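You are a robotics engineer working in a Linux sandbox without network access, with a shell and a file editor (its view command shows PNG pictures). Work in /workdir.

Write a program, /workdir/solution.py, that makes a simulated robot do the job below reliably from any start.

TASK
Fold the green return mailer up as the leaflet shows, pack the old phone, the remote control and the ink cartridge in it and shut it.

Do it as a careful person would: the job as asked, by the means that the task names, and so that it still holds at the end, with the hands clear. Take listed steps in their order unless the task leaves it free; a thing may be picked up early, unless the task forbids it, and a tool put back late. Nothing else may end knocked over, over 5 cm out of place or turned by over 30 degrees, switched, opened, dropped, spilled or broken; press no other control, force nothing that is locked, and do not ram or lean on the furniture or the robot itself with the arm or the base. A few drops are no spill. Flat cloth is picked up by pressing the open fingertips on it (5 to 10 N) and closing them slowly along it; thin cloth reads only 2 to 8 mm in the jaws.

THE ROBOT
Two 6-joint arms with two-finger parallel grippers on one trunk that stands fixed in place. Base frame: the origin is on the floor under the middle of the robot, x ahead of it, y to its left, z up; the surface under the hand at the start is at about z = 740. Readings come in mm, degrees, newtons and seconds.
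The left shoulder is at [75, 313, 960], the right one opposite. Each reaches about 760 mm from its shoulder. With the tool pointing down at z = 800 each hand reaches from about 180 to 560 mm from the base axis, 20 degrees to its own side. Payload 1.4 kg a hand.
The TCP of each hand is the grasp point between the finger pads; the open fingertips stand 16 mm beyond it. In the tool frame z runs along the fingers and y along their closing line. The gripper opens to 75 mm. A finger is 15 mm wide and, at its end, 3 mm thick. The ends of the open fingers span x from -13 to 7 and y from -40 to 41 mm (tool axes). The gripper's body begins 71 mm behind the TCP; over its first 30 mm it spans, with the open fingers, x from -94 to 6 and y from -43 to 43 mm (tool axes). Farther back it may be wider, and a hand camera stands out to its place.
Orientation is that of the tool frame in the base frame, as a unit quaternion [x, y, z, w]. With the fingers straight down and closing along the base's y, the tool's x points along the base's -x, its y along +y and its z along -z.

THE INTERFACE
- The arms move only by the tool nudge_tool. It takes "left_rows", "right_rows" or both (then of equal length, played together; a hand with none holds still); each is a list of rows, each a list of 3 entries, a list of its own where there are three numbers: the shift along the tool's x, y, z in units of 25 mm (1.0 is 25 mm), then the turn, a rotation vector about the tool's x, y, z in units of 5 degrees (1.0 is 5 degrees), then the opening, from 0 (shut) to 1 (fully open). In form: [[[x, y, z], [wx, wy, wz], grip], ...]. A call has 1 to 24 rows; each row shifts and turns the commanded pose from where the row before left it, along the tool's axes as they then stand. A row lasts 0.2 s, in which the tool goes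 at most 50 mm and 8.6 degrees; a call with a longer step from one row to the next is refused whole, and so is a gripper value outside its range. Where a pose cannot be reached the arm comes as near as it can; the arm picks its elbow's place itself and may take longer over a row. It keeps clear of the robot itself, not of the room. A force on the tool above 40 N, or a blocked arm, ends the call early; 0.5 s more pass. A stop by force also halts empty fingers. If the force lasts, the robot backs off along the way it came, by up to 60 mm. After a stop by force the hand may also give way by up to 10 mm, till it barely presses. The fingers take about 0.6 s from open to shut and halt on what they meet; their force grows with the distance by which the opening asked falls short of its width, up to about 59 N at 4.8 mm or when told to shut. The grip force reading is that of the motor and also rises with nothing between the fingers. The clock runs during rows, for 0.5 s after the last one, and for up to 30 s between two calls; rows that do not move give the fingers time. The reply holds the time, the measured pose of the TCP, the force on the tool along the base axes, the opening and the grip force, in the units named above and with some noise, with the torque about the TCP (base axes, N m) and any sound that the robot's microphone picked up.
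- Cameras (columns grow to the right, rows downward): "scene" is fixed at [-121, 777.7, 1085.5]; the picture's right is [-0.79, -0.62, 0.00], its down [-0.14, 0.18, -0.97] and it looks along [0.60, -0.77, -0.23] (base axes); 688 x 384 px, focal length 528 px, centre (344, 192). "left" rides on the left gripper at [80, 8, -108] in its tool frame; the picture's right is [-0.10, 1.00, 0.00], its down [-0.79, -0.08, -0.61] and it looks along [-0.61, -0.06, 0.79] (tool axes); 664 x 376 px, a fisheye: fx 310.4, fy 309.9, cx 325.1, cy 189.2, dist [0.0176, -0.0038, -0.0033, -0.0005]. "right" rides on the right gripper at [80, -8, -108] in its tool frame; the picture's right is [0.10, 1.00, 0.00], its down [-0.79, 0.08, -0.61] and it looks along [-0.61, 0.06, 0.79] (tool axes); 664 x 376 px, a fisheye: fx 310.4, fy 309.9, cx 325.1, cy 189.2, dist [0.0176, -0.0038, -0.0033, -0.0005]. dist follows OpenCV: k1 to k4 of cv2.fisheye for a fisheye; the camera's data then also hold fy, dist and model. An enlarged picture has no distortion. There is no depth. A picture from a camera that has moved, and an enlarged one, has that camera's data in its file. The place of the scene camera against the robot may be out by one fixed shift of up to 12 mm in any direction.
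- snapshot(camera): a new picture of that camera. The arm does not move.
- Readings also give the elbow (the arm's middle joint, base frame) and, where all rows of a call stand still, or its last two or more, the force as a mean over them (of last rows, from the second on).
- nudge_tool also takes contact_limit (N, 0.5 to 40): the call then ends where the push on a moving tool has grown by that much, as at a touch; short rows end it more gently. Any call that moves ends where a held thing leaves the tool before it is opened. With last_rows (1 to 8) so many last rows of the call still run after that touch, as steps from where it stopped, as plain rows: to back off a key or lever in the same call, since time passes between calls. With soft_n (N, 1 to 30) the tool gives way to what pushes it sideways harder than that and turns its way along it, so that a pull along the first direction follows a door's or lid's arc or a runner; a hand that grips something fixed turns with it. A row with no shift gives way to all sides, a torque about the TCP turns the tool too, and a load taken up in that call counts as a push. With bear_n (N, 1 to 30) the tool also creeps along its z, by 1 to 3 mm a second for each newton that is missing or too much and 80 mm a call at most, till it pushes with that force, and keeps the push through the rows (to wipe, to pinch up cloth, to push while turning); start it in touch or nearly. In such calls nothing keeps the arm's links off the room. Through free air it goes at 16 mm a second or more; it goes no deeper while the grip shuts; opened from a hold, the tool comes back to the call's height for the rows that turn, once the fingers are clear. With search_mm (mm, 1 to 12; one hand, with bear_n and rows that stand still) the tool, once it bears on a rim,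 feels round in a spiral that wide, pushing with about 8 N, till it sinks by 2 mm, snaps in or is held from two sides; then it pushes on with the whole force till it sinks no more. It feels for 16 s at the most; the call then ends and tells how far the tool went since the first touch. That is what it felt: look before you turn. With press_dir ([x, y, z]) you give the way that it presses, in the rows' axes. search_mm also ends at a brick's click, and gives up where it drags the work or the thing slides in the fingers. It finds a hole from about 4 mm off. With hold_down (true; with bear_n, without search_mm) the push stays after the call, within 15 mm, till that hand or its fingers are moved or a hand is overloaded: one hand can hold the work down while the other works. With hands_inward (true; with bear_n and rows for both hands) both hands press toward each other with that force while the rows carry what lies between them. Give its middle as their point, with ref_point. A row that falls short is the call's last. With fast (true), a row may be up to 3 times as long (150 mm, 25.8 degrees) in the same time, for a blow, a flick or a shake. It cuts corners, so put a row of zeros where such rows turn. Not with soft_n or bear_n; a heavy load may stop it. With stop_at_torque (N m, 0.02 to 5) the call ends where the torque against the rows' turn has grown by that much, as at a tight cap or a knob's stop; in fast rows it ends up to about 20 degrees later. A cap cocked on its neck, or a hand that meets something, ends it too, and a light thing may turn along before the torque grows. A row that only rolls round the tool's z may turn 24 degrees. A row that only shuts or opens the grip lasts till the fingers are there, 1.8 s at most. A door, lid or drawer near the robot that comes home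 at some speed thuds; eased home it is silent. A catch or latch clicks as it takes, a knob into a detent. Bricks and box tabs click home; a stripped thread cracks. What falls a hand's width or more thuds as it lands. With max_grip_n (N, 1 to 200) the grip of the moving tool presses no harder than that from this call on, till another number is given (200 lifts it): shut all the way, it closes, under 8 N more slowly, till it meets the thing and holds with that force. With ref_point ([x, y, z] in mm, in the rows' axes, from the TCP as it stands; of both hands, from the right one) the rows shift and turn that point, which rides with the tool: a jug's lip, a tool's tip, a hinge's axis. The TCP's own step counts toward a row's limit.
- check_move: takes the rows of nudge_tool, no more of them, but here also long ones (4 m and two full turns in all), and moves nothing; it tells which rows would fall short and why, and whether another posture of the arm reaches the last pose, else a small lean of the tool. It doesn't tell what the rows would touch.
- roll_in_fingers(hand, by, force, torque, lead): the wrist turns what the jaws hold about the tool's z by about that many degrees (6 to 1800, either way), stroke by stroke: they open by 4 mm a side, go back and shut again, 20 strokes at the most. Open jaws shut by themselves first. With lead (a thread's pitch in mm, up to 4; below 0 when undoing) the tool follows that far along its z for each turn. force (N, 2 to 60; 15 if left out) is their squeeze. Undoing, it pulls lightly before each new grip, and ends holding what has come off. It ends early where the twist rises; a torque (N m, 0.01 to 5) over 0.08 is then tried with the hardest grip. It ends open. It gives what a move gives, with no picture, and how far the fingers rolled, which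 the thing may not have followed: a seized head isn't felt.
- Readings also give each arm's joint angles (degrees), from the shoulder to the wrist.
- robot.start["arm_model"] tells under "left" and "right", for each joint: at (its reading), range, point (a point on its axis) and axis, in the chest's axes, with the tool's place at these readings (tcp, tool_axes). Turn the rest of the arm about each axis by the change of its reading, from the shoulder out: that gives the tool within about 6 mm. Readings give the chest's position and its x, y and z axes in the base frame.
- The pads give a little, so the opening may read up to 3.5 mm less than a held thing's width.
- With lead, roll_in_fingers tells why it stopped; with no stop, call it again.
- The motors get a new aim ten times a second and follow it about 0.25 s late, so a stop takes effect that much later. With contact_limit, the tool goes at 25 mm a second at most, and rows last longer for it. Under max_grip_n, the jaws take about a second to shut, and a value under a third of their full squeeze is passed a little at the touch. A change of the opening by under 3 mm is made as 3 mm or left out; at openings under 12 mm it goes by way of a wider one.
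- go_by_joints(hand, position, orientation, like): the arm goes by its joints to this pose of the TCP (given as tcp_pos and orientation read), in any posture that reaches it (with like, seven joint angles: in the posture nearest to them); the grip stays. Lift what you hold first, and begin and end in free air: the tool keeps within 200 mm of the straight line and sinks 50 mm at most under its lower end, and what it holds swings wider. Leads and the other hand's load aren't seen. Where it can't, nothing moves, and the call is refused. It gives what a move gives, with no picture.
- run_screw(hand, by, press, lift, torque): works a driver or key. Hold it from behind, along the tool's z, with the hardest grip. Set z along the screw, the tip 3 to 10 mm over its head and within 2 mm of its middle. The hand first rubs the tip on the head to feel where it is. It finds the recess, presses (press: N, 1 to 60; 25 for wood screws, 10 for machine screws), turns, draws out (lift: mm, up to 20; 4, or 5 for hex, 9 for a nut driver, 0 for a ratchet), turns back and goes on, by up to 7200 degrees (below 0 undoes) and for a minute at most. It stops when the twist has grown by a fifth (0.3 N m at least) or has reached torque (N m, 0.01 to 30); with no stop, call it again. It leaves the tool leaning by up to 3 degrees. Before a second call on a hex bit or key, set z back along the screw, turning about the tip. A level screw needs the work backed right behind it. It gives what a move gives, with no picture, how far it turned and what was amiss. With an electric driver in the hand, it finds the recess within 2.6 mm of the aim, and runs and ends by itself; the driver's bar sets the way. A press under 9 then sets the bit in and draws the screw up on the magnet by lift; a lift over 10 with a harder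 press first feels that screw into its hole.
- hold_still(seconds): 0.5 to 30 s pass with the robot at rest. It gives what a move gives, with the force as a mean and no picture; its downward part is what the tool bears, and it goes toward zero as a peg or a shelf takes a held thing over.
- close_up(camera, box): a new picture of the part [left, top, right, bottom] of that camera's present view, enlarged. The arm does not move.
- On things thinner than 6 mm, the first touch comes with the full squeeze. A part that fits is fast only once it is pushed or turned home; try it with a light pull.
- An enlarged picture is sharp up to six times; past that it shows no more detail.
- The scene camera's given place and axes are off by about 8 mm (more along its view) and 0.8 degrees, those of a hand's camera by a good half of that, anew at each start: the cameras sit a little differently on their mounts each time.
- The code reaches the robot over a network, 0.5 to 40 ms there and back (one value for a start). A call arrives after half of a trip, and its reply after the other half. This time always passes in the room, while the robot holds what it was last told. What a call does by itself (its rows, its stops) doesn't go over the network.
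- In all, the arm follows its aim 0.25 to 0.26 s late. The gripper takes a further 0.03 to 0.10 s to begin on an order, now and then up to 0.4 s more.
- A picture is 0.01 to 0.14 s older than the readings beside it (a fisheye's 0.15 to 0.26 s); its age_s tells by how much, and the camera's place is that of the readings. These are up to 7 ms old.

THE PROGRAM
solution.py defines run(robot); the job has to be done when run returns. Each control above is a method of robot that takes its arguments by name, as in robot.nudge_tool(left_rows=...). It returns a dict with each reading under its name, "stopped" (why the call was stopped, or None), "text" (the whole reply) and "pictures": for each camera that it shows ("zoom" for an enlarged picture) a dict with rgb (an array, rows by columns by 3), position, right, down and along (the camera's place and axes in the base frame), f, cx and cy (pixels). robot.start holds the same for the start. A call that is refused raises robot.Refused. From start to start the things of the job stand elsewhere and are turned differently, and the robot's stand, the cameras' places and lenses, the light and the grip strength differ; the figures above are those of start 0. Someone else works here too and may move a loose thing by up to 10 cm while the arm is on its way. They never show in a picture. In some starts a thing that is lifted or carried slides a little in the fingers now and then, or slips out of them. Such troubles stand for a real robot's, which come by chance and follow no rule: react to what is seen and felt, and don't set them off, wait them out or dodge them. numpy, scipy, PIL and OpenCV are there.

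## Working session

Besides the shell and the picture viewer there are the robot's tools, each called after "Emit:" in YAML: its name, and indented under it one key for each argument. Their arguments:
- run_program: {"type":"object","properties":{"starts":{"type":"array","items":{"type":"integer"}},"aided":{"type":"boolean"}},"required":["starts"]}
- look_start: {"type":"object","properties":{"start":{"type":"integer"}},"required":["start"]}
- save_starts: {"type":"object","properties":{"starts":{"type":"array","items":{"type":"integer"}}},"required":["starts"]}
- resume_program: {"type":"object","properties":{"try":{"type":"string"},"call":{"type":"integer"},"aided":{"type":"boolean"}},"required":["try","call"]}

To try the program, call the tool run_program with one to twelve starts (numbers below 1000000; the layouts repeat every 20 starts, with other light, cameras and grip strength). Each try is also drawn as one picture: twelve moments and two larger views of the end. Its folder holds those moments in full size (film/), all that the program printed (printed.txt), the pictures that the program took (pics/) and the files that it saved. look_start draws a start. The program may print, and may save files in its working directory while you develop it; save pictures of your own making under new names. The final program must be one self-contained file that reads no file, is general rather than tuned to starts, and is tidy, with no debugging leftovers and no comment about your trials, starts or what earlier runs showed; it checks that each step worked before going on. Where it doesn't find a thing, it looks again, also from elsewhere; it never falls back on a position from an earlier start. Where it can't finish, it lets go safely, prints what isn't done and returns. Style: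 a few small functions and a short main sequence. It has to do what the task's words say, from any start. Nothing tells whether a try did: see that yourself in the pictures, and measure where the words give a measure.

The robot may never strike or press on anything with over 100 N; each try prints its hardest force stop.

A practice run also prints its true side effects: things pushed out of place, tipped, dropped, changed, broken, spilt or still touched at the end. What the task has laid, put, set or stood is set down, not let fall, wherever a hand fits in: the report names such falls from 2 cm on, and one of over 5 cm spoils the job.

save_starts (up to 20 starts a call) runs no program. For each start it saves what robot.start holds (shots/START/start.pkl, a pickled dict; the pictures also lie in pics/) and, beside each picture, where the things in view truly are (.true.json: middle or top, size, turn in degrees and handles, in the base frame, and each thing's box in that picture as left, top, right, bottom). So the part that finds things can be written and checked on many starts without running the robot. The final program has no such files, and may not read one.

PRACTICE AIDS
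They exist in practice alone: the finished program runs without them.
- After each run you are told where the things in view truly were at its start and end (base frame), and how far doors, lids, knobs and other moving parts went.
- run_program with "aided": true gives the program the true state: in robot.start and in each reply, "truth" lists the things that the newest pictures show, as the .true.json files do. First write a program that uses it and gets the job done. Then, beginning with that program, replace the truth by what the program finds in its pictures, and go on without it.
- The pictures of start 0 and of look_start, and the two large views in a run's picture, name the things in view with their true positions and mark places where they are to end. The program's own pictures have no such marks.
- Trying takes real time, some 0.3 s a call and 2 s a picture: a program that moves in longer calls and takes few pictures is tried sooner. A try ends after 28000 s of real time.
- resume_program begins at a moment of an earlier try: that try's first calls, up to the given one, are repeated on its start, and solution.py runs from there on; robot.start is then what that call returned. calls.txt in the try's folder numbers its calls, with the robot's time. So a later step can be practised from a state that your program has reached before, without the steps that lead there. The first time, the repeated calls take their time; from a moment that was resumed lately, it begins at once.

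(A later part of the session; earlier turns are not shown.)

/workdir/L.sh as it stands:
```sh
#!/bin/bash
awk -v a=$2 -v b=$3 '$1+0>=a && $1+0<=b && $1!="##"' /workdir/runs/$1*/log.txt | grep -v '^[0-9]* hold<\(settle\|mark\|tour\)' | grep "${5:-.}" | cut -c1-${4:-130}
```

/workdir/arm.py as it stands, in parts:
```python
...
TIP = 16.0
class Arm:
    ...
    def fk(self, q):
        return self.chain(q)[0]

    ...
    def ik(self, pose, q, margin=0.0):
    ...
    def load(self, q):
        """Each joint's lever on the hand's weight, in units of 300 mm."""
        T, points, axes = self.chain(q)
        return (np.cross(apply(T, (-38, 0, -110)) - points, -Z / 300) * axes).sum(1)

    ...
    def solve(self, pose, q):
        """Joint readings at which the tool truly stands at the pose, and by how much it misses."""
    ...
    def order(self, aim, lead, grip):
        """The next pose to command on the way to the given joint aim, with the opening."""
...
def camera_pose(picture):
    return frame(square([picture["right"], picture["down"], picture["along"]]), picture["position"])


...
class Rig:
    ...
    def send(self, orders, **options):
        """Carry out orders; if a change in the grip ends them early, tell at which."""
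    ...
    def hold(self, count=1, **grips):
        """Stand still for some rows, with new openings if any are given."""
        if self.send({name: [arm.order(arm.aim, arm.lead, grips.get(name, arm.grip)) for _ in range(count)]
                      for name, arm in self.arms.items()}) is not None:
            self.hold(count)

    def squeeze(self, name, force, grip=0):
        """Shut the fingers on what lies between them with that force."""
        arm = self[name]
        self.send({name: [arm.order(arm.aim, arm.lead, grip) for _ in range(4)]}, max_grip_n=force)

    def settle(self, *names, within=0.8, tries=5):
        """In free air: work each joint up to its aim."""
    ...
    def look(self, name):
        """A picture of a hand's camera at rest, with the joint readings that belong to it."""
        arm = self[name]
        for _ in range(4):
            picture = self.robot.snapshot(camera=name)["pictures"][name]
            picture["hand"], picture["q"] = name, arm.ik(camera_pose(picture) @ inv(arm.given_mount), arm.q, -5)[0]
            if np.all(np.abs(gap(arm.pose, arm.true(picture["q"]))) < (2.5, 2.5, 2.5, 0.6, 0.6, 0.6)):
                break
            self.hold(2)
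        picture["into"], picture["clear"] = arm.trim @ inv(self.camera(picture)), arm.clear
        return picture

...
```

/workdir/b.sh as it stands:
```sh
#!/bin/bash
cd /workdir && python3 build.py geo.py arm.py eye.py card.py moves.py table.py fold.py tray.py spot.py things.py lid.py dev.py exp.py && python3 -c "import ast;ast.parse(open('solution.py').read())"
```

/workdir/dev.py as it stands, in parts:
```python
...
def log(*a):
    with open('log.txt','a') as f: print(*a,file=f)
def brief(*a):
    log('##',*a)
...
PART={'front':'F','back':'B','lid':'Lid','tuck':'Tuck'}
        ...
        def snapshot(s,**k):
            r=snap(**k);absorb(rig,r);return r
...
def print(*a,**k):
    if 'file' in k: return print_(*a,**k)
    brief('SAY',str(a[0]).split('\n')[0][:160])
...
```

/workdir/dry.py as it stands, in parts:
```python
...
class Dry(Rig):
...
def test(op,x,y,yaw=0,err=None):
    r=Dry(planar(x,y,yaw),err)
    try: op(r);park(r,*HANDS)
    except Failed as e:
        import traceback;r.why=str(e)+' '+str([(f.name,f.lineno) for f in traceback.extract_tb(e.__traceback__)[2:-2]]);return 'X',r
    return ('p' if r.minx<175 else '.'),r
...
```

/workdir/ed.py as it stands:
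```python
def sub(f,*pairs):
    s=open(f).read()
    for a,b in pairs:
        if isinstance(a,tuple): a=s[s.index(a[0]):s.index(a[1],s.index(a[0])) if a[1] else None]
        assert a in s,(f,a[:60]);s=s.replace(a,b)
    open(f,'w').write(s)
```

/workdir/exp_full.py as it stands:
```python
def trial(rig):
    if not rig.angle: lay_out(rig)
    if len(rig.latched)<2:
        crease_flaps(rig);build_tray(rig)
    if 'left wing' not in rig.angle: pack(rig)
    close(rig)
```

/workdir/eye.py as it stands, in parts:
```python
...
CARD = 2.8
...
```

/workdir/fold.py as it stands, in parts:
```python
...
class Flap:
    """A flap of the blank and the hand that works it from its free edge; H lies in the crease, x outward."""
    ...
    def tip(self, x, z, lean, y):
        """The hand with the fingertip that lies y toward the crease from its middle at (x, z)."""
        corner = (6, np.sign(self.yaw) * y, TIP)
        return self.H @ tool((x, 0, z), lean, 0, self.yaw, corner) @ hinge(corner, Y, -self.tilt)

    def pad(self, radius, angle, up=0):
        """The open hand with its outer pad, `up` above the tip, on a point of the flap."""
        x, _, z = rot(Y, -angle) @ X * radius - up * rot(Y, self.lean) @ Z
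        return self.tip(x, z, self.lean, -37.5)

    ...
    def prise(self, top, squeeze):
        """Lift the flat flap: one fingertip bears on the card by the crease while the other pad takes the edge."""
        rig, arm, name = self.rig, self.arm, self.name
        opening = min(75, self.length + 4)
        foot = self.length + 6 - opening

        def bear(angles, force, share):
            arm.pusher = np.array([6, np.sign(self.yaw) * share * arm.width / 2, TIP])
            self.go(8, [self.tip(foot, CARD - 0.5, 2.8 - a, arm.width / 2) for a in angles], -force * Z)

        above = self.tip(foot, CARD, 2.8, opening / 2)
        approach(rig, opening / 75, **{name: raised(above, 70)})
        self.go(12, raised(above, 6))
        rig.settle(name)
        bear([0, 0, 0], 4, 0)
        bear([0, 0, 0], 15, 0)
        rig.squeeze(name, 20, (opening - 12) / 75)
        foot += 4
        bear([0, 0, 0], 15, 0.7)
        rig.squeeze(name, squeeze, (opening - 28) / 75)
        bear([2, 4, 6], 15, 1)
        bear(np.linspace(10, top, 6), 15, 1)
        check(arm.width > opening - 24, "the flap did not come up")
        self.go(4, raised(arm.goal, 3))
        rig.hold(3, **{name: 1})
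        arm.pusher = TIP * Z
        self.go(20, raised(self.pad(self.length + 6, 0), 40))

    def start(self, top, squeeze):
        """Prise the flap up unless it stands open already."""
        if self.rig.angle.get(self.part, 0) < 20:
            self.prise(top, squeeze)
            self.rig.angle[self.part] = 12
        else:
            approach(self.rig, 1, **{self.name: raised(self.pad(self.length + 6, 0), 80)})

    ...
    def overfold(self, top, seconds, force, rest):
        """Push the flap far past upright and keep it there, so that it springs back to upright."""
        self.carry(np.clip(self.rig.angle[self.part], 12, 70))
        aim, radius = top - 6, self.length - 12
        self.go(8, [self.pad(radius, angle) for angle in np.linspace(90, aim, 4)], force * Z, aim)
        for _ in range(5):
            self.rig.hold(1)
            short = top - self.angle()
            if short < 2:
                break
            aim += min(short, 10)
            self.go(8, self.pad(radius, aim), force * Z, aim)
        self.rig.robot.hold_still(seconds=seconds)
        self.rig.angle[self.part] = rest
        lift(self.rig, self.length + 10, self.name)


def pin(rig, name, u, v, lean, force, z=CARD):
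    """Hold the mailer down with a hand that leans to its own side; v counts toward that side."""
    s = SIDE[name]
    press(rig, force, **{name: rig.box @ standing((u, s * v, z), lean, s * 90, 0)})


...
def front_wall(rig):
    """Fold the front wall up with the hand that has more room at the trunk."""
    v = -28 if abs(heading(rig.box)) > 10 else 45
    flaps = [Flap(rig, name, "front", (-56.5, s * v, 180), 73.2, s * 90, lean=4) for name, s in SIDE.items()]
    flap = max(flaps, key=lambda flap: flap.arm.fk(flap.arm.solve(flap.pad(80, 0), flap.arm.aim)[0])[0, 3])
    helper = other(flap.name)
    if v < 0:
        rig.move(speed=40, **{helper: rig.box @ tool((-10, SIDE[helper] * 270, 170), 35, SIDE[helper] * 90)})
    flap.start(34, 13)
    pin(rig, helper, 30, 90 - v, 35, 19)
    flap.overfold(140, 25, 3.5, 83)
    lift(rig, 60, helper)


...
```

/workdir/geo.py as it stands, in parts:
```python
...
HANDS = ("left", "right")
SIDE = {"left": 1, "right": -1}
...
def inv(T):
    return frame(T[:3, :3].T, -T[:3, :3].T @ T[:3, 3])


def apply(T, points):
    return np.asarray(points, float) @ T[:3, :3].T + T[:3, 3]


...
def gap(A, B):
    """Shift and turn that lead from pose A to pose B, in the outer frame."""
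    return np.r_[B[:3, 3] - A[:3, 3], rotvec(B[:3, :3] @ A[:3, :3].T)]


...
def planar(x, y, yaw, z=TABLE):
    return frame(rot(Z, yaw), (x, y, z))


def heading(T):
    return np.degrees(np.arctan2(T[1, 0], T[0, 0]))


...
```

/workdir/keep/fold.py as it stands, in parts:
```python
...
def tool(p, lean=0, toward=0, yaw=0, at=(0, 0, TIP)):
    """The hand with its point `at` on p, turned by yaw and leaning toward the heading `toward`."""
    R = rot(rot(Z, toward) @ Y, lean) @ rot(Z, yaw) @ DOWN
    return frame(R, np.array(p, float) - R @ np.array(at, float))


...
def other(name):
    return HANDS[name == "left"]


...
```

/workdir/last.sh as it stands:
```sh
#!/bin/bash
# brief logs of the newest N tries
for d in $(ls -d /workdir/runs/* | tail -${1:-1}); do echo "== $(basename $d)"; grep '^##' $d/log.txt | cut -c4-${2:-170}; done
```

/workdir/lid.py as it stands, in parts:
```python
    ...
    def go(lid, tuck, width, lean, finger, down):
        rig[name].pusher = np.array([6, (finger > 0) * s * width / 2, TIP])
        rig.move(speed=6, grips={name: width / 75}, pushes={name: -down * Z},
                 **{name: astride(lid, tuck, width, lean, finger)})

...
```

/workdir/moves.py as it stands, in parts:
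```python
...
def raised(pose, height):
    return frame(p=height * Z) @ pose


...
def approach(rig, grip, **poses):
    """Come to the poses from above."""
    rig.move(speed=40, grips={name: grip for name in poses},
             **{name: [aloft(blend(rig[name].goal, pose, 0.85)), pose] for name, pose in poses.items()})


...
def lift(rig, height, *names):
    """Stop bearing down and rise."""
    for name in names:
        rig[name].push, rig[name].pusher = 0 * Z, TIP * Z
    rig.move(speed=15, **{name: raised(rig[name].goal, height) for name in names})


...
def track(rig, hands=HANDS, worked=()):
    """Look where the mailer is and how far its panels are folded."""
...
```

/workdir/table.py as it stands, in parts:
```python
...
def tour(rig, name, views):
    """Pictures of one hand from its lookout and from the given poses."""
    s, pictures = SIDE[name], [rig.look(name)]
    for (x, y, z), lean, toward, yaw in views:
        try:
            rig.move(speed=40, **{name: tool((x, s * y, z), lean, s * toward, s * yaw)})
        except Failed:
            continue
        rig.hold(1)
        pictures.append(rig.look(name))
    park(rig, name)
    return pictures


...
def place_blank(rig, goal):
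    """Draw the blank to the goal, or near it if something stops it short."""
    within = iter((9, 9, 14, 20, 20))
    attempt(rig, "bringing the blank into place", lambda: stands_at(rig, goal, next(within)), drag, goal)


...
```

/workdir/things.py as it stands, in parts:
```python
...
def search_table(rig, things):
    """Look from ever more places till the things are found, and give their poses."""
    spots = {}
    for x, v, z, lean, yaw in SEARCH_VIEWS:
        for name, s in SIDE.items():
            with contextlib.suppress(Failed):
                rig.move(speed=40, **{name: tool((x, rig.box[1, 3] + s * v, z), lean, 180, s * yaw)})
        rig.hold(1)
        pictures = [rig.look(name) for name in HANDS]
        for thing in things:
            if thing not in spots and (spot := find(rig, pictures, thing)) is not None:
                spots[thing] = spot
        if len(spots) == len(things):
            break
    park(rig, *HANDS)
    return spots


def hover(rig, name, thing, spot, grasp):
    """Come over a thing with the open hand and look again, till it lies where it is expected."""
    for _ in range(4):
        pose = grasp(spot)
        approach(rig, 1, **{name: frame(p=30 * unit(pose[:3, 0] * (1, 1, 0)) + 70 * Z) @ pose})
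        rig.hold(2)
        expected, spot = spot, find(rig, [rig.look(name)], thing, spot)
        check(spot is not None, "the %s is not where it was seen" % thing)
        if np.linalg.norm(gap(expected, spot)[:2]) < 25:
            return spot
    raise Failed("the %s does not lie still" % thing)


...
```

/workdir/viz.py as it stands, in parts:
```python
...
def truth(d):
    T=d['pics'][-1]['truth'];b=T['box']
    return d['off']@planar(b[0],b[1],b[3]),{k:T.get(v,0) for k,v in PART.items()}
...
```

View /workdir/v/a.png

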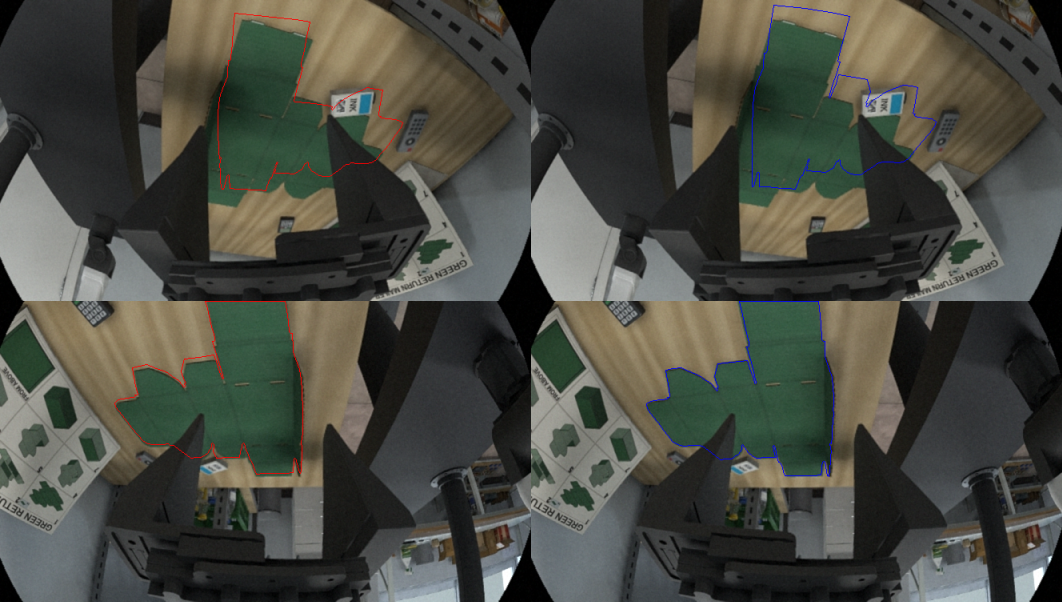

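```bash
cd /workdir && cat > t19.py <<'E'
import glob,re,sys
for f in sorted(glob.glob('runs/08[4-9]*/log.txt')+glob.glob('runs/10[1-9]*/log.txt')):
    L=[l for l in open(f,errors='ignore')];out=[];i=0
    for i,l in enumerate(L):
        if 'approach<prise' in l:
            seq=[m for m in L[i+1:i+40] if re.match(r'\d+ (prise<|squeeze<prise)',m) or 'SAY' in m or 'approach<' in m]
            k=next((j for j,m in enumerate(seq) if 'approach<' in m),len(seq));seq=seq[:k]
            sq=[m for m in seq if 'squeeze<prise' in m]
            if len(sq)<2: continue
            w=[float(re.search(r' w([\d.]+)',m)[1]) for m in sq[:2]];w0=float(re.search(r' w([\d.]+)',l)[1])
            bad=any('did not come up' in m for m in seq)
            if w0<60: out.append('%s%.0f>%.0f%s'%(re.search(r'([LR])\[',l)[1],w[0],w[1],'X' if bad else ''))
            elif bad: out.append('bigX')
    print(f[5:17],' '.join(out))
E
python3 t19.py; cat runs/087*/log.txt runs/101*/log.txt | grep -a "^## [0-9]" | sed 's/.* \([a-z_<]*\) \[.* q\([0-9.]*\).*/\1 \2/' | awk '{n[$1]++; if(!($1 in m)||$2<m[$1])m[$1]=$2; s[$1]+=$2} END{for(k in n)print k,n[k],m[k],s[k]/n[k]}'
```

```text
084_start100 L45>45 R46>46
084_start101 L44>43 R45>45
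084_start103 L46>46 R46>46
084_start106 L46>46 R46>45
084_start108 L45>45 R46>46
084_start109 L45>45 R46>46
084_start110 L46>46 R46>45
084_start112 
084_start114 
084_start117 L46>45 R46>46
085_start112 
086_start104 L45>45 R45>43
086_start108 L44>40 R45>42
086_start112 
086_start113 L45>45 R45>45
086_start114 L47>46 R46>46
086_start115 L45>45 R45>45
086_start116 L46>46 R46>44
086_start118 L44>39X L44>29X L45>45 R45>42
087_start122 L45>45 R46>46
087_start124 L46>40X L46>46 R45>45
087_start125 L45>45 R46>46
087_start127 L46>46 R45>45
087_start131 L45>45 R46>46
087_start132 
087_start133 L46>46 R46>46
087_start134 L46>46 R46>46
087_start136 L46>46 R45>42
087_start139 L45>45 R46>46
088_start136 
089_start136 
101_start144 L46>41X L46>41X R45>36X R45>43
101_start148 L45>40X L46>46 R45>45
101_start152 
101_start153 L46>46 R46>46
101_start154 L45>45 R46>46
101_start159 L45>45 R46>46
101_start164 L45>45 R46>45
build_tray 32 0.95 0.956563
roll_and_latch<build_side 32 0.90 0.930313
pack 53 0.92 0.933774
crease_flaps 119 0.89 0.975294
place_tray<make_room 26 0.92 0.923462
close 65 0.90 0.922462
build_side<build_tray 32 0.91 0.92875
place_blank<lay_out 33 0.98 0.98
place_tray<fetch 7 0.93 0.945714
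```

```bash
cd /workdir && cat > e1.py <<'E'
from ed import sub
sub('arm.py',
(('''        for _ in range(4):
            picture = self.robot.snapshot''','''        picture["into"], picture["clear"]'''),
'''        for _ in range(4):
            before = arm.pose
            self.hold(1)
            if np.all(np.abs(gap(before, arm.pose)) < (2.5, 2.5, 2.5, 0.6, 0.6, 0.6)):
                break
        picture = self.robot.snapshot(camera=name)["pictures"][name]
        picture["hand"], picture["q"] = name, arm.ik(camera_pose(picture) @ inv(arm.given_mount), arm.q, -5)[0]
'''))
sub('table.py',('''        rig.hold(1)
        pictures.append''','''        pictures.append'''))
sub('things.py',('''        rig.hold(1)
        pictures = [rig.look''','''        pictures = [rig.look'''),('''        rig.hold(2)
        expected''','''        expected'''))
sub('moves.py',('''                rig.hold(2)
            pictures''','''            pictures'''))
E
python3 e1.py; cat > exp.py <<'E'
def probe(self,bias,squeeze,rows,shift=0):
    rig, arm, name = self.rig, self.arm, self.name
    opening = min(75, self.length + 4)
    foot = self.length + 6 - opening+shift
    out=[]
    def note(t):
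        c=apply(inv(self.H)@arm.pose,TIP*Z);ln=np.degrees(np.arcsin(-(inv(self.H)@arm.pose)[0,1]*0+(inv(self.H)@arm.pose)[2,1]))
        out.append('%s %.1f/%.1f r%.1f'%(t,c[0]-arm.width/2,c[0]+arm.width/2,ln))
    def bear(angles, force, share):
        arm.pusher = np.array([6, np.sign(self.yaw) * share * arm.width / 2, TIP])
        self.go(8, [self.tip(foot, CARD - 0.5, 2.8+bias - a, arm.width / 2) for a in angles], -force * Z)
    above = self.tip(foot, CARD, 2.8+bias, opening / 2)
    approach(rig, opening / 75, **{name: raised(above, 70)})
    self.go(12, raised(above, 6));rig.settle(name);note('air')
    bear([0, 0, 0], 4, 0);bear([0, 0, 0], 15, 0);note('dn')
    rig.squeeze(name, 20, (opening - 12) / 75);note('s1')
    foot += 4
    bear([0, 0, 0], 15, 0.7);note('sh')
    rig.send({name: [arm.order(arm.aim, arm.lead, (opening-28)/75) for _ in range(rows)]}, max_grip_n=squeeze);note('s2')
    bear([2, 4, 6,8], 15, 1);rig.look(name);note('up')
    brief(bias,squeeze,rows,shift,' | '.join(out),'ear',rig.truth[PART[self.part]])
    bear([4,0],5,0);rig.hold(3,**{name:1});lift(rig,50,name);track(rig)
def trial(rig):
    for a in ((0,8,4),(-1,8,4),(1,8,4),(0,8,1),(0,8,4,-2),(0,11,1),(0,8,4)):
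        name='left';s=1
        probe(Flap(rig, name, name + " back ear", (82, s * 95, s * 90), 52, -s * 90,tilt=np.interp(-s * rig.box[1, 3], (30, 90), (15, 28))),*a)
E
./b.sh; ./ck.sh 101_start144
```

```text
s1_34.7:42 t2_64.4:81 t3_85.5:116 s4_149.4:185 t5_235.6:261 t6_271.2:299 t7_306.1:335 t8_343.9:375 t9_407.3:442 t10_460.3:483 t11_511.6:522 t12_575.9:596 t13_649.9:678 t14_689.0:720 t15_730.1:766 t16_769.9:810 t17_812.5:858 
```

Emit:
resume_program:
  try: "101_start144"
  call: 261
  aided: true

```text
start 144: the program ran to its end; ended at 497 s after 294 calls; force stops 0; side effects: none; picture: runs/102_start144/film.png
truly, at the start (base frame, mm): green return mailer middle [380.0, -180.0, 741.0], turned -65.0 degrees; old phone middle [570.0, -357.0, 748.0], turned -164.0 degrees; green return mailer inside top [384.0, -178.0, 743.0], turned -65.0 degrees; remote control middle [659.0, 109.0, 748.0], turned -158.0 degrees; ink cartridge middle [497.0, 125.0, 748.0], turned -62.0 degrees; green return mailer front wall middle [296.0, -219.0, 741.0], turned to -0.0 degrees (shut 90.0, open 0.0); green return mailer right front ear middle [347.0, -327.0, 741.0], turned to -0.0 degrees (shut 90.0, open 0.0); green return mailer left front ear middle [247.0, -109.0, 741.0], turned to -0.0 degrees (shut 90.0, open 0.0); green return mailer right outer wall middle [437.0, -302.0, 741.0], turned to -0.0 degrees (shut 90.0, open 0.0); green return mailer back wall middle [465.0, -141.0, 741.0], turned to -0.0 degrees (shut 90.0, open 0.0); green return mailer left outer wall middle [324.0, -57.0, 741.0], turned to -0.0 degrees (shut 90.0, open 0.0); green return mailer right wall top middle [454.0, -339.0, 741.0], turned to 0.0 degrees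 (shut 90.0, open 0.0); green return mailer right back ear middle [514.0, -251.0, 741.0], turned to 0.0 degrees (shut 90.0, open 0.0); green return mailer left wall top middle [307.0, -21.0, 741.0], turned to 0.0 degrees (shut 90.0, open 0.0); green return mailer left back ear middle [413.0, -32.0, 741.0], turned to 0.0 degrees (shut 90.0, open 0.0); green return mailer right inner wall middle [470.0, -374.0, 741.0], turned to 0.0 degrees (shut 90.0, open 0.0)
truly, at the end (base frame, mm): green return mailer middle [347.0, -74.0, 742.0], turned -92.0 degrees; old phone middle [570.0, -357.0, 748.0], turned -164.0 degrees; green return mailer inside top [351.0, -75.0, 743.0], turned -92.0 degrees; remote control middle [659.0, 109.0, 748.0], turned -158.0 degrees; ink cartridge middle [497.0, 125.0, 748.0], turned -62.0 degrees; green return mailer right front ear middle [281.0, -192.0, 776.0], turned to -0.8 degrees (shut 90.0, open 0.0); green return mailer right inner wall middle [339.0, -288.0, 742.0], turned to -0.1 degrees (shut 90.0, open 0.0); green return mailer left inner wall middle [354.0, 140.0, 742.0], turned to -0.0 degrees (shut 90.0, open 0.0); green return mailer right wall top middle [341.0, -249.0, 742.0], turned to 0.1 degrees (shut 90.0, open 0.0); green return mailer left front ear middle [289.0, 48.0, 776.0], turned to -0.8 degrees (shut 90.0, open 0.0); green return mailer left wall top middle [353.0, 100.0, 742.0], turned to 0.3 degrees (shut 90.0, open 0.0); green return mailer right outer wall middle [342.0, -209.0, 741.0], turned to -0.0 degrees (shut 90.0, open 0.0); green return mailer left outer wall middle [352.0, 61.0, 742.0], turned to 0.0 degrees (shut 90.0, open 0.0); green return mailer right back ear middle [434.0, -198.0, 742.0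], turned to 0.2 degrees (shut 90.0, open 0.0); green return mailer left back ear middle [443.0, 42.0, 742.0], turned to 0.0 degrees (shut 90.0, open 0.0); green return mailer front wall middle [285.0, -72.0, 777.0], turned to 81.2 degrees (shut 90.0, open 0.0)
truly, parts that move: green return mailer front wall turns from 90 (shut) to 0 (open) degrees: -0 at the start, -0 to 138.1 on the way, 81.2 at the end; green return mailer right front ear turns from 90 (shut) to 0 (open) degrees: -0 at the start, -6.1 to 0.1 on the way, -0.8 at the end; green return mailer left front ear turns from 90 (shut) to 0 (open) degrees: -0 at the start, -6.1 to 0.1 on the way, -0.8 at the end; green return mailer right outer wall turns from 90 (shut) to 0 (open) degrees: -0 at the start, -0 to 0.6 on the way, -0 at the end; green return mailer back wall turns from 90 (shut) to 0 (open) degrees: -0 at the start, -0.1 to 0.1 on the way, -0 at the end; green return mailer left outer wall turns from 90 (shut) to 0 (open) degrees: -0 at the start, -0 to 0.1 on the way, 0 at the end; green return mailer right wall top turns from 90 (shut) to 0 (open) degrees: 0 at the start, 0 to 0.3 on the way, 0.1 at the end; green return mailer right back ear turns from 90 (shut) to 0 (open) degrees: 0 at the start, 0 to 0.3 on the way, 0.2 at the end
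```

```bash
cd /workdir && ./last.sh 1 220
```

```text
== 102_start144
0 8 4 0 air 4.6/60.6 r-2.7 | dn 7.1/63.0 r-2.2 | s1 11.0/56.8 r-2.4 | sh 9.3/55.1 r-1.9 | s2 9.4/55.0 r-1.9 | up 8.5/54.1 r6.2 ear 8.4
271 probe [343 -54 1] e-0.5,0.5,-0.0 q0.98 
-1 8 4 0 air 1.7/58.7 r-2.0 | dn 5.1/61.9 r-1.5 | s1 8.4/55.2 r-2.2 | sh 7.4/54.0 r-1.8 | s2 13.1/53.6 r-0.5 | up 13.3/42.8 r7.2 ear 0.0
308 probe [343 -47 1] e-0.5,1.5,0.5 q0.98 
1 8 4 0 air 2.4/59.4 r-3.8 | dn 5.1/61.8 r-2.6 | s1 13.0/58.4 r-2.6 | sh 11.4/56.8 r-2.2 | s2 11.4/56.8 r-2.2 | up 10.2/55.4 r5.2 ear 7.5
345 probe [344 -50 1] e-1.0,0.0,1.0 q0.98 
0 8 1 0 air 2.2/58.1 r-3.1 | dn 3.8/59.5 r-2.4 | s1 9.3/55.6 r-2.3 | sh 8.9/55.2 r-2.3 | s2 8.9/55.2 r-2.3 | up 7.9/54.2 r5.8 ear 8.0
382 probe [345 -54 0] e0.0,0.0,0.5 q0.98 
0 8 4 -2 air 0.3/57.3 r-2.8 | dn 2.9/59.7 r-2.2 | s1 6.0/55.7 r-2.4 | sh 9.8/56.6 r-2.3 | s2 13.3/55.9 r-2.3 | up 10.8/53.4 r7.1 ear 9.6
422 probe [346 -58 -1] e0.0,2.5,-0.5 q0.98 
0 11 1 0 air 4.3/59.9 r-2.7 | dn 5.3/60.7 r-2.1 | s1 9.2/55.0 r-2.2 | sh 8.3/54.1 r-2.0 | s2 8.4/54.0 r-2.0 | up 7.4/53.0 r5.9 ear 8.0
459 probe [345 -66 -2] e0.0,1.0,0.5 q0.98 
0 8 4 0 air 3.5/59.2 r-2.7 | dn 6.1/61.7 r-2.1 | s1 10.3/56.6 r-2.4 | sh 9.1/55.4 r-2.2 | s2 9.1/55.3 r-2.2 | up 7.4/53.6 r6.0 ear 8.3
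496 probe [346 -71 -2] e0.1,0.5,0.5 q0.98 
END {'F': 81, 'rfe': -1, 'lfe': -1, 'ro': 0, 'B': 0, 'lo': 0, 'rt': 0, 'rbe': 0, 'lt': 0, 'lbe': 0, 'ri': 0, 'li': 0, 'lw': 0, 'Lid': 0, 'rw': 0, 'Tuck': 0}
```

```bash
cd /workdir && cat > e1.py <<'E'
from ed import sub
sub('exp.py',("' | '.join(out),'ear'","name,' | '.join(out[-3:-1]),'ear'"),(("def trial",None),'''def trial(rig):
  for k in range(4):
    for a in ((0.6,8,1),(0,8,1),(0.6,10,1)):
      for name,s in SIDE.items():
        probe(Flap(rig, name, name + " back ear", (82, s * 95, s * 90), 52, -s * 90,tilt=np.interp(-s * rig.box[1, 3], (30, 90), (15, 28))),*a)
'''))
E
python3 e1.py; ./b.sh
```

```text
(no output)
```

Emit:
resume_program:
  try: "101_start144"
  call: 261
  aided: true

```text
start 144: the program ran to its end; ended at 1087 s after 966 calls; force stops 0; side effects: none; picture: runs/103_start144/film.png
truly, at the start (base frame, mm): green return mailer middle [380.0, -180.0, 741.0], turned -65.0 degrees; old phone middle [570.0, -357.0, 748.0], turned -164.0 degrees; green return mailer inside top [384.0, -178.0, 743.0], turned -65.0 degrees; remote control middle [659.0, 109.0, 748.0], turned -158.0 degrees; ink cartridge middle [497.0, 125.0, 748.0], turned -62.0 degrees; green return mailer front wall middle [296.0, -219.0, 741.0], turned to -0.0 degrees (shut 90.0, open 0.0); green return mailer right front ear middle [347.0, -327.0, 741.0], turned to -0.0 degrees (shut 90.0, open 0.0); green return mailer left front ear middle [247.0, -109.0, 741.0], turned to -0.0 degrees (shut 90.0, open 0.0); green return mailer right outer wall middle [437.0, -302.0, 741.0], turned to -0.0 degrees (shut 90.0, open 0.0); green return mailer back wall middle [465.0, -141.0, 741.0], turned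 to -0.0 degrees (shut 90.0, open 0.0); green return mailer left outer wall middle [324.0, -57.0, 741.0], turned to -0.0 degrees (shut 90.0, open 0.0); green return mailer right wall top middle [454.0, -339.0, 741.0], turned to 0.0 degrees (shut 90.0, open 0.0); green return mailer right back ear middle [514.0, -251.0, 741.0], turned to 0.0 degrees (shut 90.0, open 0.0); green return mailer left wall top middle [307.0, -21.0, 741.0], turned to 0.0 degrees (shut 90.0, open 0.0); green return mailer left back ear middle [413.0, -32.0, 741.0], turned to 0.0 degrees (shut 90.0, open 0.0); green return mailer right inner wall middle [470.0, -374.0, 741.0], turned to 0.0 degrees (shut 90.0, open 0.0)
truly, at the end (base frame, mm): green return mailer middle [349.0, -42.0, 742.0], turned -89.0 degrees; old phone middle [570.0, -357.0, 748.0], turned -164.0 degrees; green return mailer inside top [353.0, -42.0, 743.0], turned -89.0 degrees; remote control middle [659.0, 109.0, 748.0], turned -158.0 degrees; ink cartridge middle [495.0, 129.0, 748.0], turned -59.0 degrees; green return mailer left inner wall middle [344.0, 172.0, 742.0], turned to -0.1 degrees (shut 90.0, open 0.0); green return mailer right inner wall middle [355.0, -256.0, 742.0], turned to -0.0 degrees (shut 90.0, open 0.0); green return mailer right front ear middle [290.0, -164.0, 776.0], turned to -0.6 degrees (shut 90.0, open 0.0); green return mailer left front ear middle [284.0, 76.0, 776.0], turned to -0.7 degrees (shut 90.0, open 0.0); green return mailer left wall top middle [345.0, 133.0, 742.0], turned to 0.1 degrees (shut 90.0, open 0.0); green return mailer right wall top middle [354.0, -217.0, 742.0], turned to 0.0 degrees (shut 90.0, open 0.0); green return mailer left outer wall middle [346.0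, 93.0, 742.0], turned to -0.0 degrees (shut 90.0, open 0.0); green return mailer right outer wall middle [353.0, -177.0, 742.0], turned to 0.0 degrees (shut 90.0, open 0.0); green return mailer left back ear middle [438.0, 80.0, 742.0], turned to 0.0 degrees (shut 90.0, open 0.0); green return mailer right back ear middle [444.0, -160.0, 742.0], turned to 0.0 degrees (shut 90.0, open 0.0); green return mailer front wall middle [287.0, -44.0, 777.0], turned to 80.2 degrees (shut 90.0, open 0.0)
truly, parts that move: green return mailer front wall turns from 90 (shut) to 0 (open) degrees: -0 at the start, -0 to 82.1 on the way, 80.2 at the end; green return mailer right front ear turns from 90 (shut) to 0 (open) degrees: -0 at the start, -0.9 to -0 on the way, -0.6 at the end; green return mailer left front ear turns from 90 (shut) to 0 (open) degrees: -0 at the start, -0.9 to -0 on the way, -0.7 at the end; green return mailer right outer wall turns from 90 (shut) to 0 (open) degrees: -0 at the start, -0 to 0.1 on the way, 0 at the end; green return mailer back wall turns from 90 (shut) to 0 (open) degrees: -0 at the start, -0 to 0.1 on the way, 0 at the end; green return mailer left outer wall turns from 90 (shut) to 0 (open) degrees: -0 at the start, -0 to 0.1 on the way, -0 at the end; green return mailer right wall top turns from 90 (shut) to 0 (open) degrees: 0 at the start, 0 to 0.1 on the way, 0 at the end; green return mailer right back ear turns from 90 (shut) to 0 (open) degrees: 0 at the start, -0.1 to 8.8 on the way, 0 at the end
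```

```bash
cd /workdir && ./last.sh 1 220 | grep -v " probe "
```

```text
== 103_start144
0.6 8 1 0 left sh 9.5/55.8 r-2.1 | s2 12.8/55.9 r-1.5 ear 8.4
0.6 8 1 0 right sh 11.8/57.6 r2.3 | s2 11.8/57.6 r2.3 ear 7.8
0 8 1 0 left sh 9.3/55.5 r-1.8 | s2 14.5/55.2 r-1.0 ear 0.0
0 8 1 0 right sh 9.5/54.9 r2.2 | s2 9.5/55.0 r2.2 ear 7.8
0.6 10 1 0 left sh 10.2/56.5 r-2.1 | s2 10.2/56.5 r-2.1 ear 8.0
0.6 10 1 0 right sh 10.8/56.4 r2.3 | s2 10.8/56.4 r2.3 ear 7.6
0.6 8 1 0 left sh 11.6/56.7 r-2.1 | s2 11.7/56.6 r-2.0 ear 8.0
0.6 8 1 0 right sh 10.8/56.2 r2.4 | s2 10.7/56.1 r2.2 ear 7.4
0 8 1 0 left sh 7.9/54.9 r-2.1 | s2 9.8/54.9 r-1.8 ear 8.3
0 8 1 0 right sh 10.2/55.7 r2.3 | s2 10.3/55.8 r2.2 ear 8.0
0.6 10 1 0 left sh 10.6/56.9 r-1.9 | s2 10.6/56.9 r-1.9 ear 7.6
0.6 10 1 0 right sh 12.4/56.9 r2.4 | s2 15.0/56.7 r1.9 ear 8.6
0.6 8 1 0 left sh 9.9/55.7 r-2.1 | s2 9.9/55.7 r-2.1 ear 7.7
0.6 8 1 0 right sh 12.7/57.4 r2.3 | s2 12.7/57.4 r2.2 ear 7.6
0 8 1 0 left sh 9.4/55.0 r-2.1 | s2 9.4/55.0 r-1.9 ear 8.0
0 8 1 0 right sh 9.5/54.9 r2.3 | s2 9.5/54.9 r2.3 ear 7.9
0.6 10 1 0 left sh 11.4/57.0 r-2.3 | s2 11.3/56.9 r-2.3 ear 8.2
0.6 10 1 0 right sh 11.5/56.4 r2.5 | s2 13.9/55.9 r2.1 ear 8.2
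0.6 8 1 0 left sh 10.2/56.0 r-2.1 | s2 10.2/56.0 r-2.1 ear 7.8
0.6 8 1 0 right sh 11.4/56.5 r2.3 | s2 11.4/56.5 r2.2 ear 7.8
0 8 1 0 left sh 9.0/55.3 r-2.0 | s2 9.0/55.2 r-2.0 ear 8.3
0 8 1 0 right sh 9.8/54.5 r2.3 | s2 12.9/54.3 r1.9 ear 8.8
0.6 10 1 0 left sh 10.9/56.7 r-2.2 | s2 11.0/56.8 r-2.1 ear 8.0
0.6 10 1 0 right sh 11.1/56.0 r2.4 | s2 11.5/55.9 r2.4 ear 7.9
END {'F': 80, 'rfe': -1, 'lfe': -1, 'ro': 0, 'B': 0, 'lo': 0, 'rt': 0, 'rbe': 0, 'lt': 0, 'lbe': 0, 'ri': 0, 'li': 0, 'lw': 0, 'Lid': 0, 'rw': 0, 'Tuck': 0}
```

```bash
cd /workdir && grep -n "^CARD" eye.py; cat > e1.py <<'E'
from ed import sub
sub('fold.py',('''        foot = self.length + 6 - opening
''','''        foot, lean = self.length + 6 - opening, 1.2 + np.degrees(CARD / opening)
'''),('2.8 - a','lean - a'),('CARD, 2.8,','CARD, lean,'))
E
python3 e1.py; cat > t20.py <<'E'
from dry import *
errs=[None]+[{h:a[h]['errors'] for h in HANDS} for a in (pickle.load(open(glob.glob('runs/%s*/ck_s[2-9]*'%r)[0],'rb'))[1] for r in ('101_start152','087_start132','101_start144','101_start159'))]
for yaw in (-24,24):
  for x,y in ((324,-24),(336,-24),(336,0),(324,24),(336,24)):
    s=''
    for e in errs:
        r=Dry(planar(x,y,yaw),e)
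        flaps = [Flap(r, name, "front", (-56.5, sg * -28, 180), 73.2, sg * 90, lean=4) for name, sg in SIDE.items()]
        flap = max(flaps, key=lambda flap: flap.arm.fk(flap.arm.solve(flap.pad(80, 0), flap.arm.aim)[0])[0, 3])
        h=other(flap.name);P=r.box @ tool((-10, SIDE[h] * 270, 170), 35, SIDE[h] * 90);q,m=r[h].solve(P,r[h].aim)
        c,rr=test(front_wall,x,y,yaw,e)
        s+=' %s m%.0f %s'%(flap.name[0],m,c)
    print(yaw,x,y,s,P[:3,3].round(),q.round(),getattr(rr,'why',''))
E
python3 t20.py; grep -a "front_wall\|prise" runs/09[0-3]*132/log.txt | head -8 | cut -c1-150
```

```text
50:CARD = 2.8
-24 324 -24  r m22 X r m16 X r m15 X r m20 X r m9 X [428. 235. 923.] [  1.  47.  59.  86.  59. -31.] the left hand cannot reach [428. 235. 923.] []
-24 336 -24  r m37 X r m30 X r m29 X r m35 X r m23 X [440. 235. 923.] [  1.  51.  52.  86.  59. -31.] the left hand cannot reach [440. 235. 923.] []
-24 336 0  r m51 X r m43 X r m42 X r m49 X r m36 X [440. 259. 923.] [ -2.  52.  50.  86.  60. -35.] the left hand cannot reach [427. 259. 929.] []
-24 324 24  r m47 X r m40 X r m39 X r m45 X r m33 X [428. 283. 923.] [ -5.  49.  55.  86.  61. -38.] the left hand cannot reach [416. 283. 929.] []
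-24 336 24  r m68 X r m60 X r m58 X r m67 X r m51 X [440. 283. 923.] [ -5.  54.  47.  86.  61. -38.] the left hand cannot reach [427. 283. 929.] []
24 324 -24  l m47 X l m55 X l m54 X l m49 X l m53 X [ 428. -283.  923.] [ -7.  51.  52.  86.  59. -39.] the right hand cannot reach [ 404. -282.  935.] []
24 336 -24  l m69 X l m77 X l m76 X l m70 X l m75 X [ 440. -283.  923.] [ -7.  56.  42.  86.  59. -39.] the right hand cannot reach [ 413. -282.  935.] []
24 336 0  l m51 X l m60 X l m59 X l m52 X l m58 X [ 440. -259.  923.] [ -4.  54.  46.  86.  58. -36.] the right hand cannot reach [ 413. -258.  935.] []
24 324 24  l m22 X l m31 X l m30 X l m23 X l m28 X [ 428. -235.  923.] [ -1.  49.  56.  86.  57. -32.] the right hand cannot reach [ 416. -235.  929.] []
24 336 24  l m37 X l m46 X l m45 X l m38 X l m44 X [ 440. -235.  923.] [ -1.  53.  48.  86.  57. -32.] the right hand cannot reach [ 427. -235.  929.] []
311 approach<prise R[-103 -48 69] o[-5 -8 -2] w74.5 
313 prise<start R[-97 -41 6] o[1 -2 -1] w74.5 
314 settle<prise L[-27 248 217] o[-1 0 -1] w74.7 R[-97 -40 5] o[1 -1 -2] w74.5 
315 settle<prise R[-99 -40 6] o[-1 -1 -1] w74.5 
316 settle<prise R[-97 -39 7] o[1 0 0] w74.5 
317 settle<prise R[-98 -40 8] o[0 -1 1] w74.5 
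318 settle<prise R[-98 -38 7] o[0 0 0] w74.5 
320 prise<start R[-97 -39 3] o[1 0 3] w74.4 
```

```bash
cd /workdir && sed -i 's/1.2 + np.degrees(CARD/0.6 + np.degrees(CARD/' fold.py; for d in runs/*_start132; do echo $d; grep -a "^##" $d/log.txt | head -4 | cut -c1-170; grep -a "front_wall" $d/log.txt | head -3 | cut -c1-150; done; grep -a "^## !\|SAY" runs/087_start132/log.txt | head -5 | cut -c1-250; ./L.sh 087_start132 180 230 130 | head -24
```

```text
runs/087_start132
## survey n8 [250 9 0] off [0.9 1.7 0.6] max 2.4 rms 0.76 tips 0.7
## plan [332. -64.] [336. -16.] -24 edge 336
## 60 place_blank<lay_out [319 -54 0] e0.4,-1.0,0.4 q0.98 
## 82 place_blank<lay_out [332 -64 0] e1.8,-1.1,-0.6 q0.98 
194 front_wall<crease_flaps L[-139 289 217] o[-1 1 -1] w75.0 
245 front_wall<crease_flaps L[-136 290 218] o[-1 1 -2] w75.0 
297 front_wall<crease_flaps L[-129 291 217] o[1 0 -3] w75.0 
runs/092_start132
## survey n8 [336 -15 -23] off [3.5 3.1 0.8] max 2.3 rms 0.88 tips 1.0
## plan [336. -40.] [336.  -8.] -24 edge 340
## 249 place_blank<lay_out [336 -40 -2] e-0.3,-1.6,-0.3 q0.98 
## survey n15 [333 -39 -3] off [0.6 3.  0.5] max 4.9 rms 1.37 tips 1.0
374 overfold<front_wall R[20 -43 44] o[-3 -3 -2] w75.0 F=134
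375 overfold<front_wall L[28 48 1] o[-2 2 -2] w0.0 f[-1 1 22] R[20 -43 44] o[-3 -3 -2] w75.0 
376 overfold<front_wall R[22 -43 43] o[-5 -3 0] w75.0 rfe=-2 lfe=-2
## SAY folding the front wall: a move was cut short: [('left', '4, 5, 6, 7, 8, 9', 'row 4: the arm would meet the other arm; short by 5.0 mm and 1.0 degrees; another p
## SAY folding the front wall: a move was cut short: [('left', '5, 6, 7, 8', 'row 5: the arm would meet the other arm; short by 26.0 mm and 6.0 degrees; another postur
## SAY folding the front wall: a move was cut short: [('left', '5, 6, 7, 8, 9, 10, 11', 'row 5: the arm would meet the other arm; short by 11.0 mm and 3.0 degrees; ano
## SAY folding the front wall: a move was cut short: [('left', '5, 6, 7, 8', 'row 5: the arm would meet the other arm; short by 17.0 mm and 4.0 degrees; another postur
180 tour<survey R[-56 -64 109] o[-1 -3 -1] w75.0 
181 tour<survey L[-111 224 219] o[0 0 -1] w75.0 R[-56 -63 109] o[-1 -2 -1] w75.0 
183 tour<survey R[113 -83 116] o[7 -2 -3] w75.0 
184 tour<survey L[-111 224 219] o[0 0 -1] w75.0 R[107 -84 120] o[2 -4 0] w75.0 
185 park<tour R[109 -83 131] o[3 -2 -5] w75.0 
186 park<tour R[85 -235 222] o[0 1 2] w75.0 
193 mark<survey L[-111 223 217] o[0 0 -1] w75.0 R[85 -234 221] o[0 0 1] w75.0 
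194 front_wall<crease_flaps L[-139 289 217] o[-1 1 -1] w75.0 
196 approach<prise R[-100 30 68] o[-2 -3 -3] w75.0 
198 prise<start R[-100 31 6] o[-1 -3 -1] w75.0 
199 settle<prise L[-140 289 217] o[-1 1 -1] w75.0 R[-99 34 5] o[-1 0 -2] w75.0 
200 settle<prise R[-97 34 5] o[1 0 -2] w75.0 
201 settle<prise R[-100 34 6] o[-2 0 -1] w75.0 
203 settle<prise R[-97 34 8] o[1 0 1] w75.0 
204 settle<prise R[-100 34 8] o[-2 0 1] w75.0 
205 settle<prise R[-98 34 5] o[0 0 -2] w75.0 
206 prise<start R[-99 35 4] o[0 1 4] w74.8 
207 prise<start R[-99 34 3] o[-1 0 2] w74.8 f[1 1 20] 
209 squeeze<prise R[-100 35 2] o[-2 1 2] w64.2 f[1 2 20] box=[330 -17 742 -24 0]
210 prise<start R[-100 35 2] o[-3 1 2] w64.2 f[0 0 19] 
216 squeeze<prise R[-100 35 2] o[-3 1 2] w64.0 f[-2 -1 18] 
218 prise<start R[-100 35 6] o[-3 1 2] w64.0 f[-6 -4 17] F=4
221 prise<start R[-92 35 24] o[0 1 5] w63.9 f[-6 -5 19] F=33
222 prise<start R[-92 36 28] o[0 1 6] w50.6 F=11
```

```bash
cd /workdir && cat > e1.py <<'E'
from ed import sub
sub('fold.py',(('''    v = -28 if abs''','''    flap.overfold(140'''),'''    turned = abs(heading(rig.box)) > 10
    flaps = [Flap(rig, name, "front", (-56.5, s * (-28 if turned else 45), 180), 73.2, s * 90, lean=4) for name, s in SIDE.items()]
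    flap = max(flaps, key=lambda flap: flap.arm.fk(flap.arm.solve(flap.pad(80, 0), flap.arm.aim)[0])[0, 3])
    helper = other(flap.name)
    if turned:
        pin(rig, helper, 30, 118, 35, 19)
    flap.start(34, 13)
    if not turned:
        pin(rig, helper, 30, 45, 35, 19)
'''))
sub('moves.py',('''    for _ in range(4):
        if done()''','''    for _ in range(5):
        if done()'''))
sub('table.py',('(9, 9, 14, 20, 20)','(9, 9, 14, 20, 20, 20)'))
E
python3 e1.py; python3 t20.py | cut -c1-200; cp exp_full.py exp.py; ./b.sh; ./ck.sh 101_start152
```

```text
-24 324 -24  r m22 . r m16 . r m15 . r m20 . r m9 . [428. 235. 923.] [  1.  47.  59.  86.  59. -31.] 
-24 336 -24  r m37 . r m30 . r m29 . r m35 . r m23 . [440. 235. 923.] [  1.  51.  52.  86.  59. -31.] 
-24 336 0  r m51 . r m43 . r m42 . r m49 . r m36 . [440. 259. 923.] [ -2.  52.  50.  86.  60. -35.] 
-24 324 24  r m47 . r m40 . r m39 . r m45 . r m33 . [428. 283. 923.] [ -5.  49.  55.  86.  61. -38.] 
-24 336 24  r m68 . r m60 X r m58 X r m67 . r m51 X [440. 283. 923.] [ -5.  54.  47.  86.  61. -38.] the right hand cannot reach [373.  45. 883.] [('overfold', 91), ('lift', 54)]
24 324 -24  l m47 . l m55 . l m54 . l m49 . l m53 . [ 428. -283.  923.] [ -7.  51.  52.  86.  59. -39.] 
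24 336 -24  l m69 . l m77 . l m76 . l m70 . l m75 . [ 440. -283.  923.] [ -7.  56.  42.  86.  59. -39.] 
24 336 0  l m51 . l m60 . l m59 . l m52 . l m58 . [ 440. -259.  923.] [ -4.  54.  46.  86.  58. -36.] 
24 324 24  l m22 . l m31 . l m30 . l m23 . l m28 . [ 428. -235.  923.] [ -1.  49.  56.  86.  57. -32.] 
24 336 24  l m37 . l m46 . l m45 . l m38 . l m44 . [ 440. -235.  923.] [ -1.  53.  48.  86.  57. -32.] 
s1_33.7:42 t2_61.0:81 t3_83.7:120 t4_108.4:159 t5_129.3:194 s6_186.6:259 t7_187.6:262 t8_188.6:265 t9_189.7:268 t10_190.7:271 
```

Emit:
resume_program:
  try: "101_start152"
  call: 259
  aided: true

```text
start 152: the program ran to its end; ended at 1526 s after 1432 calls; force stops 1, the hardest at 40 N; side effects: none; picture: runs/104_start152/film.png
truly, at the start (base frame, mm): green return mailer middle [249.0, 7.0, 741.0], turned -91.0 degrees; old phone middle [491.0, -282.0, 748.0], turned 36.0 degrees; green return mailer inside top [253.0, 7.0, 743.0], turned -91.0 degrees; remote control middle [571.0, 182.0, 748.0], turned -111.0 degrees; ink cartridge middle [495.0, 278.0, 748.0], turned 58.0 degrees; green return mailer right outer wall middle [246.0, -128.0, 741.0], turned to -0.0 degrees (shut 90.0, open 0.0); green return mailer right wall top middle [245.0, -167.0, 741.0], turned to 0.0 degrees (shut 90.0, open 0.0); green return mailer right back ear middle [338.0, -114.0, 741.0], turned to 0.0 degrees (shut 90.0, open 0.0); green return mailer right front ear middle [155.0, -111.0, 741.0], turned to -0.0 degrees (shut 90.0, open 0.0); green return mailer back wall middle [342.0, 6.0, 741.0], turned to -0.0 degrees (shut 90.0, open 0.0); green return mailer right inner wall middle [245.0, -207.0, 741.0], turned to 0.0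 degrees (shut 90.0, open 0.0); green return mailer front wall middle [156.0, 9.0, 741.0], turned to -0.0 degrees (shut 90.0, open 0.0); green return mailer left inner wall middle [252.0, 221.0, 741.0], turned to 0.0 degrees (shut 90.0, open 0.0); green return mailer left wall top middle [252.0, 182.0, 741.0], turned to 0.0 degrees (shut 90.0, open 0.0); green return mailer right lid wing middle [430.0, -110.0, 741.0], turned to 0.0 degrees (shut 90.0, open 0.0); green return mailer lid middle [433.0, 4.0, 741.0], turned to -0.0 degrees (shut 90.0, open 0.0)
truly, at the end (base frame, mm): green return mailer left wall top middle [354.0, 60.0, 815.0], turned to 88.6 degrees (shut 90.0, open 0.0); green return mailer right wall top middle [363.0, -130.0, 815.0], turned to 88.9 degrees (shut 90.0, open 0.0); green return mailer left outer wall middle [354.0, 64.0, 778.0], turned to 89.6 degrees (shut 90.0, open 0.0); green return mailer left inner wall middle [354.0, 57.0, 779.0], turned to 90.8 degrees (shut 90.0, open 0.0); green return mailer right outer wall middle [364.0, -133.0, 778.0], turned to 89.6 degrees (shut 90.0, open 0.0); green return mailer right inner wall middle [363.0, -126.0, 779.0], turned to 90.5 degrees (shut 90.0, open 0.0); green return mailer lid middle [359.0, -35.0, 812.0], turned to 91.4 degrees (shut 90.0, open 0.0); green return mailer front wall middle [302.0, -37.0, 778.0], turned to 89.3 degrees (shut 90.0, open 0.0); bottle cap middle [528.0, 472.0, 734.0], turned -94.0 degrees
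truly, parts that move: green return mailer right outer wall turns from 90 (shut) to 0 (open) degrees: -0 at the start, -0.1 to 90.4 on the way, 89.6 at the end; green return mailer right wall top turns from 90 (shut) to 0 (open) degrees: 0 at the start, -0.4 to 91 on the way, 88.9 at the end; green return mailer right back ear turns from 90 (shut) to 0 (open) degrees: 0 at the start, 0 to 154.1 on the way, 89.5 at the end; green return mailer right front ear turns from 90 (shut) to 0 (open) degrees: -0 at the start, -7.2 to 149.8 on the way, 89.5 at the end; green return mailer back wall turns from 90 (shut) to 0 (open) degrees: -0 at the start, -0.1 to 91.1 on the way, 91 at the end; green return mailer right inner wall turns from 90 (shut) to 0 (open) degrees: 0 at the start, 0 to 135.9 on the way, 90.5 at the end; green return mailer front wall turns from 90 (shut) to 0 (open) degrees: -0 at the start, -0 to 138.6 on the way, 89.3 at the end; green return mailer left inner wall turns from 90 (shut) to 0 (open) degrees: 0 at the start, 0 to 138.6 on the way, 90.8 at the end
```

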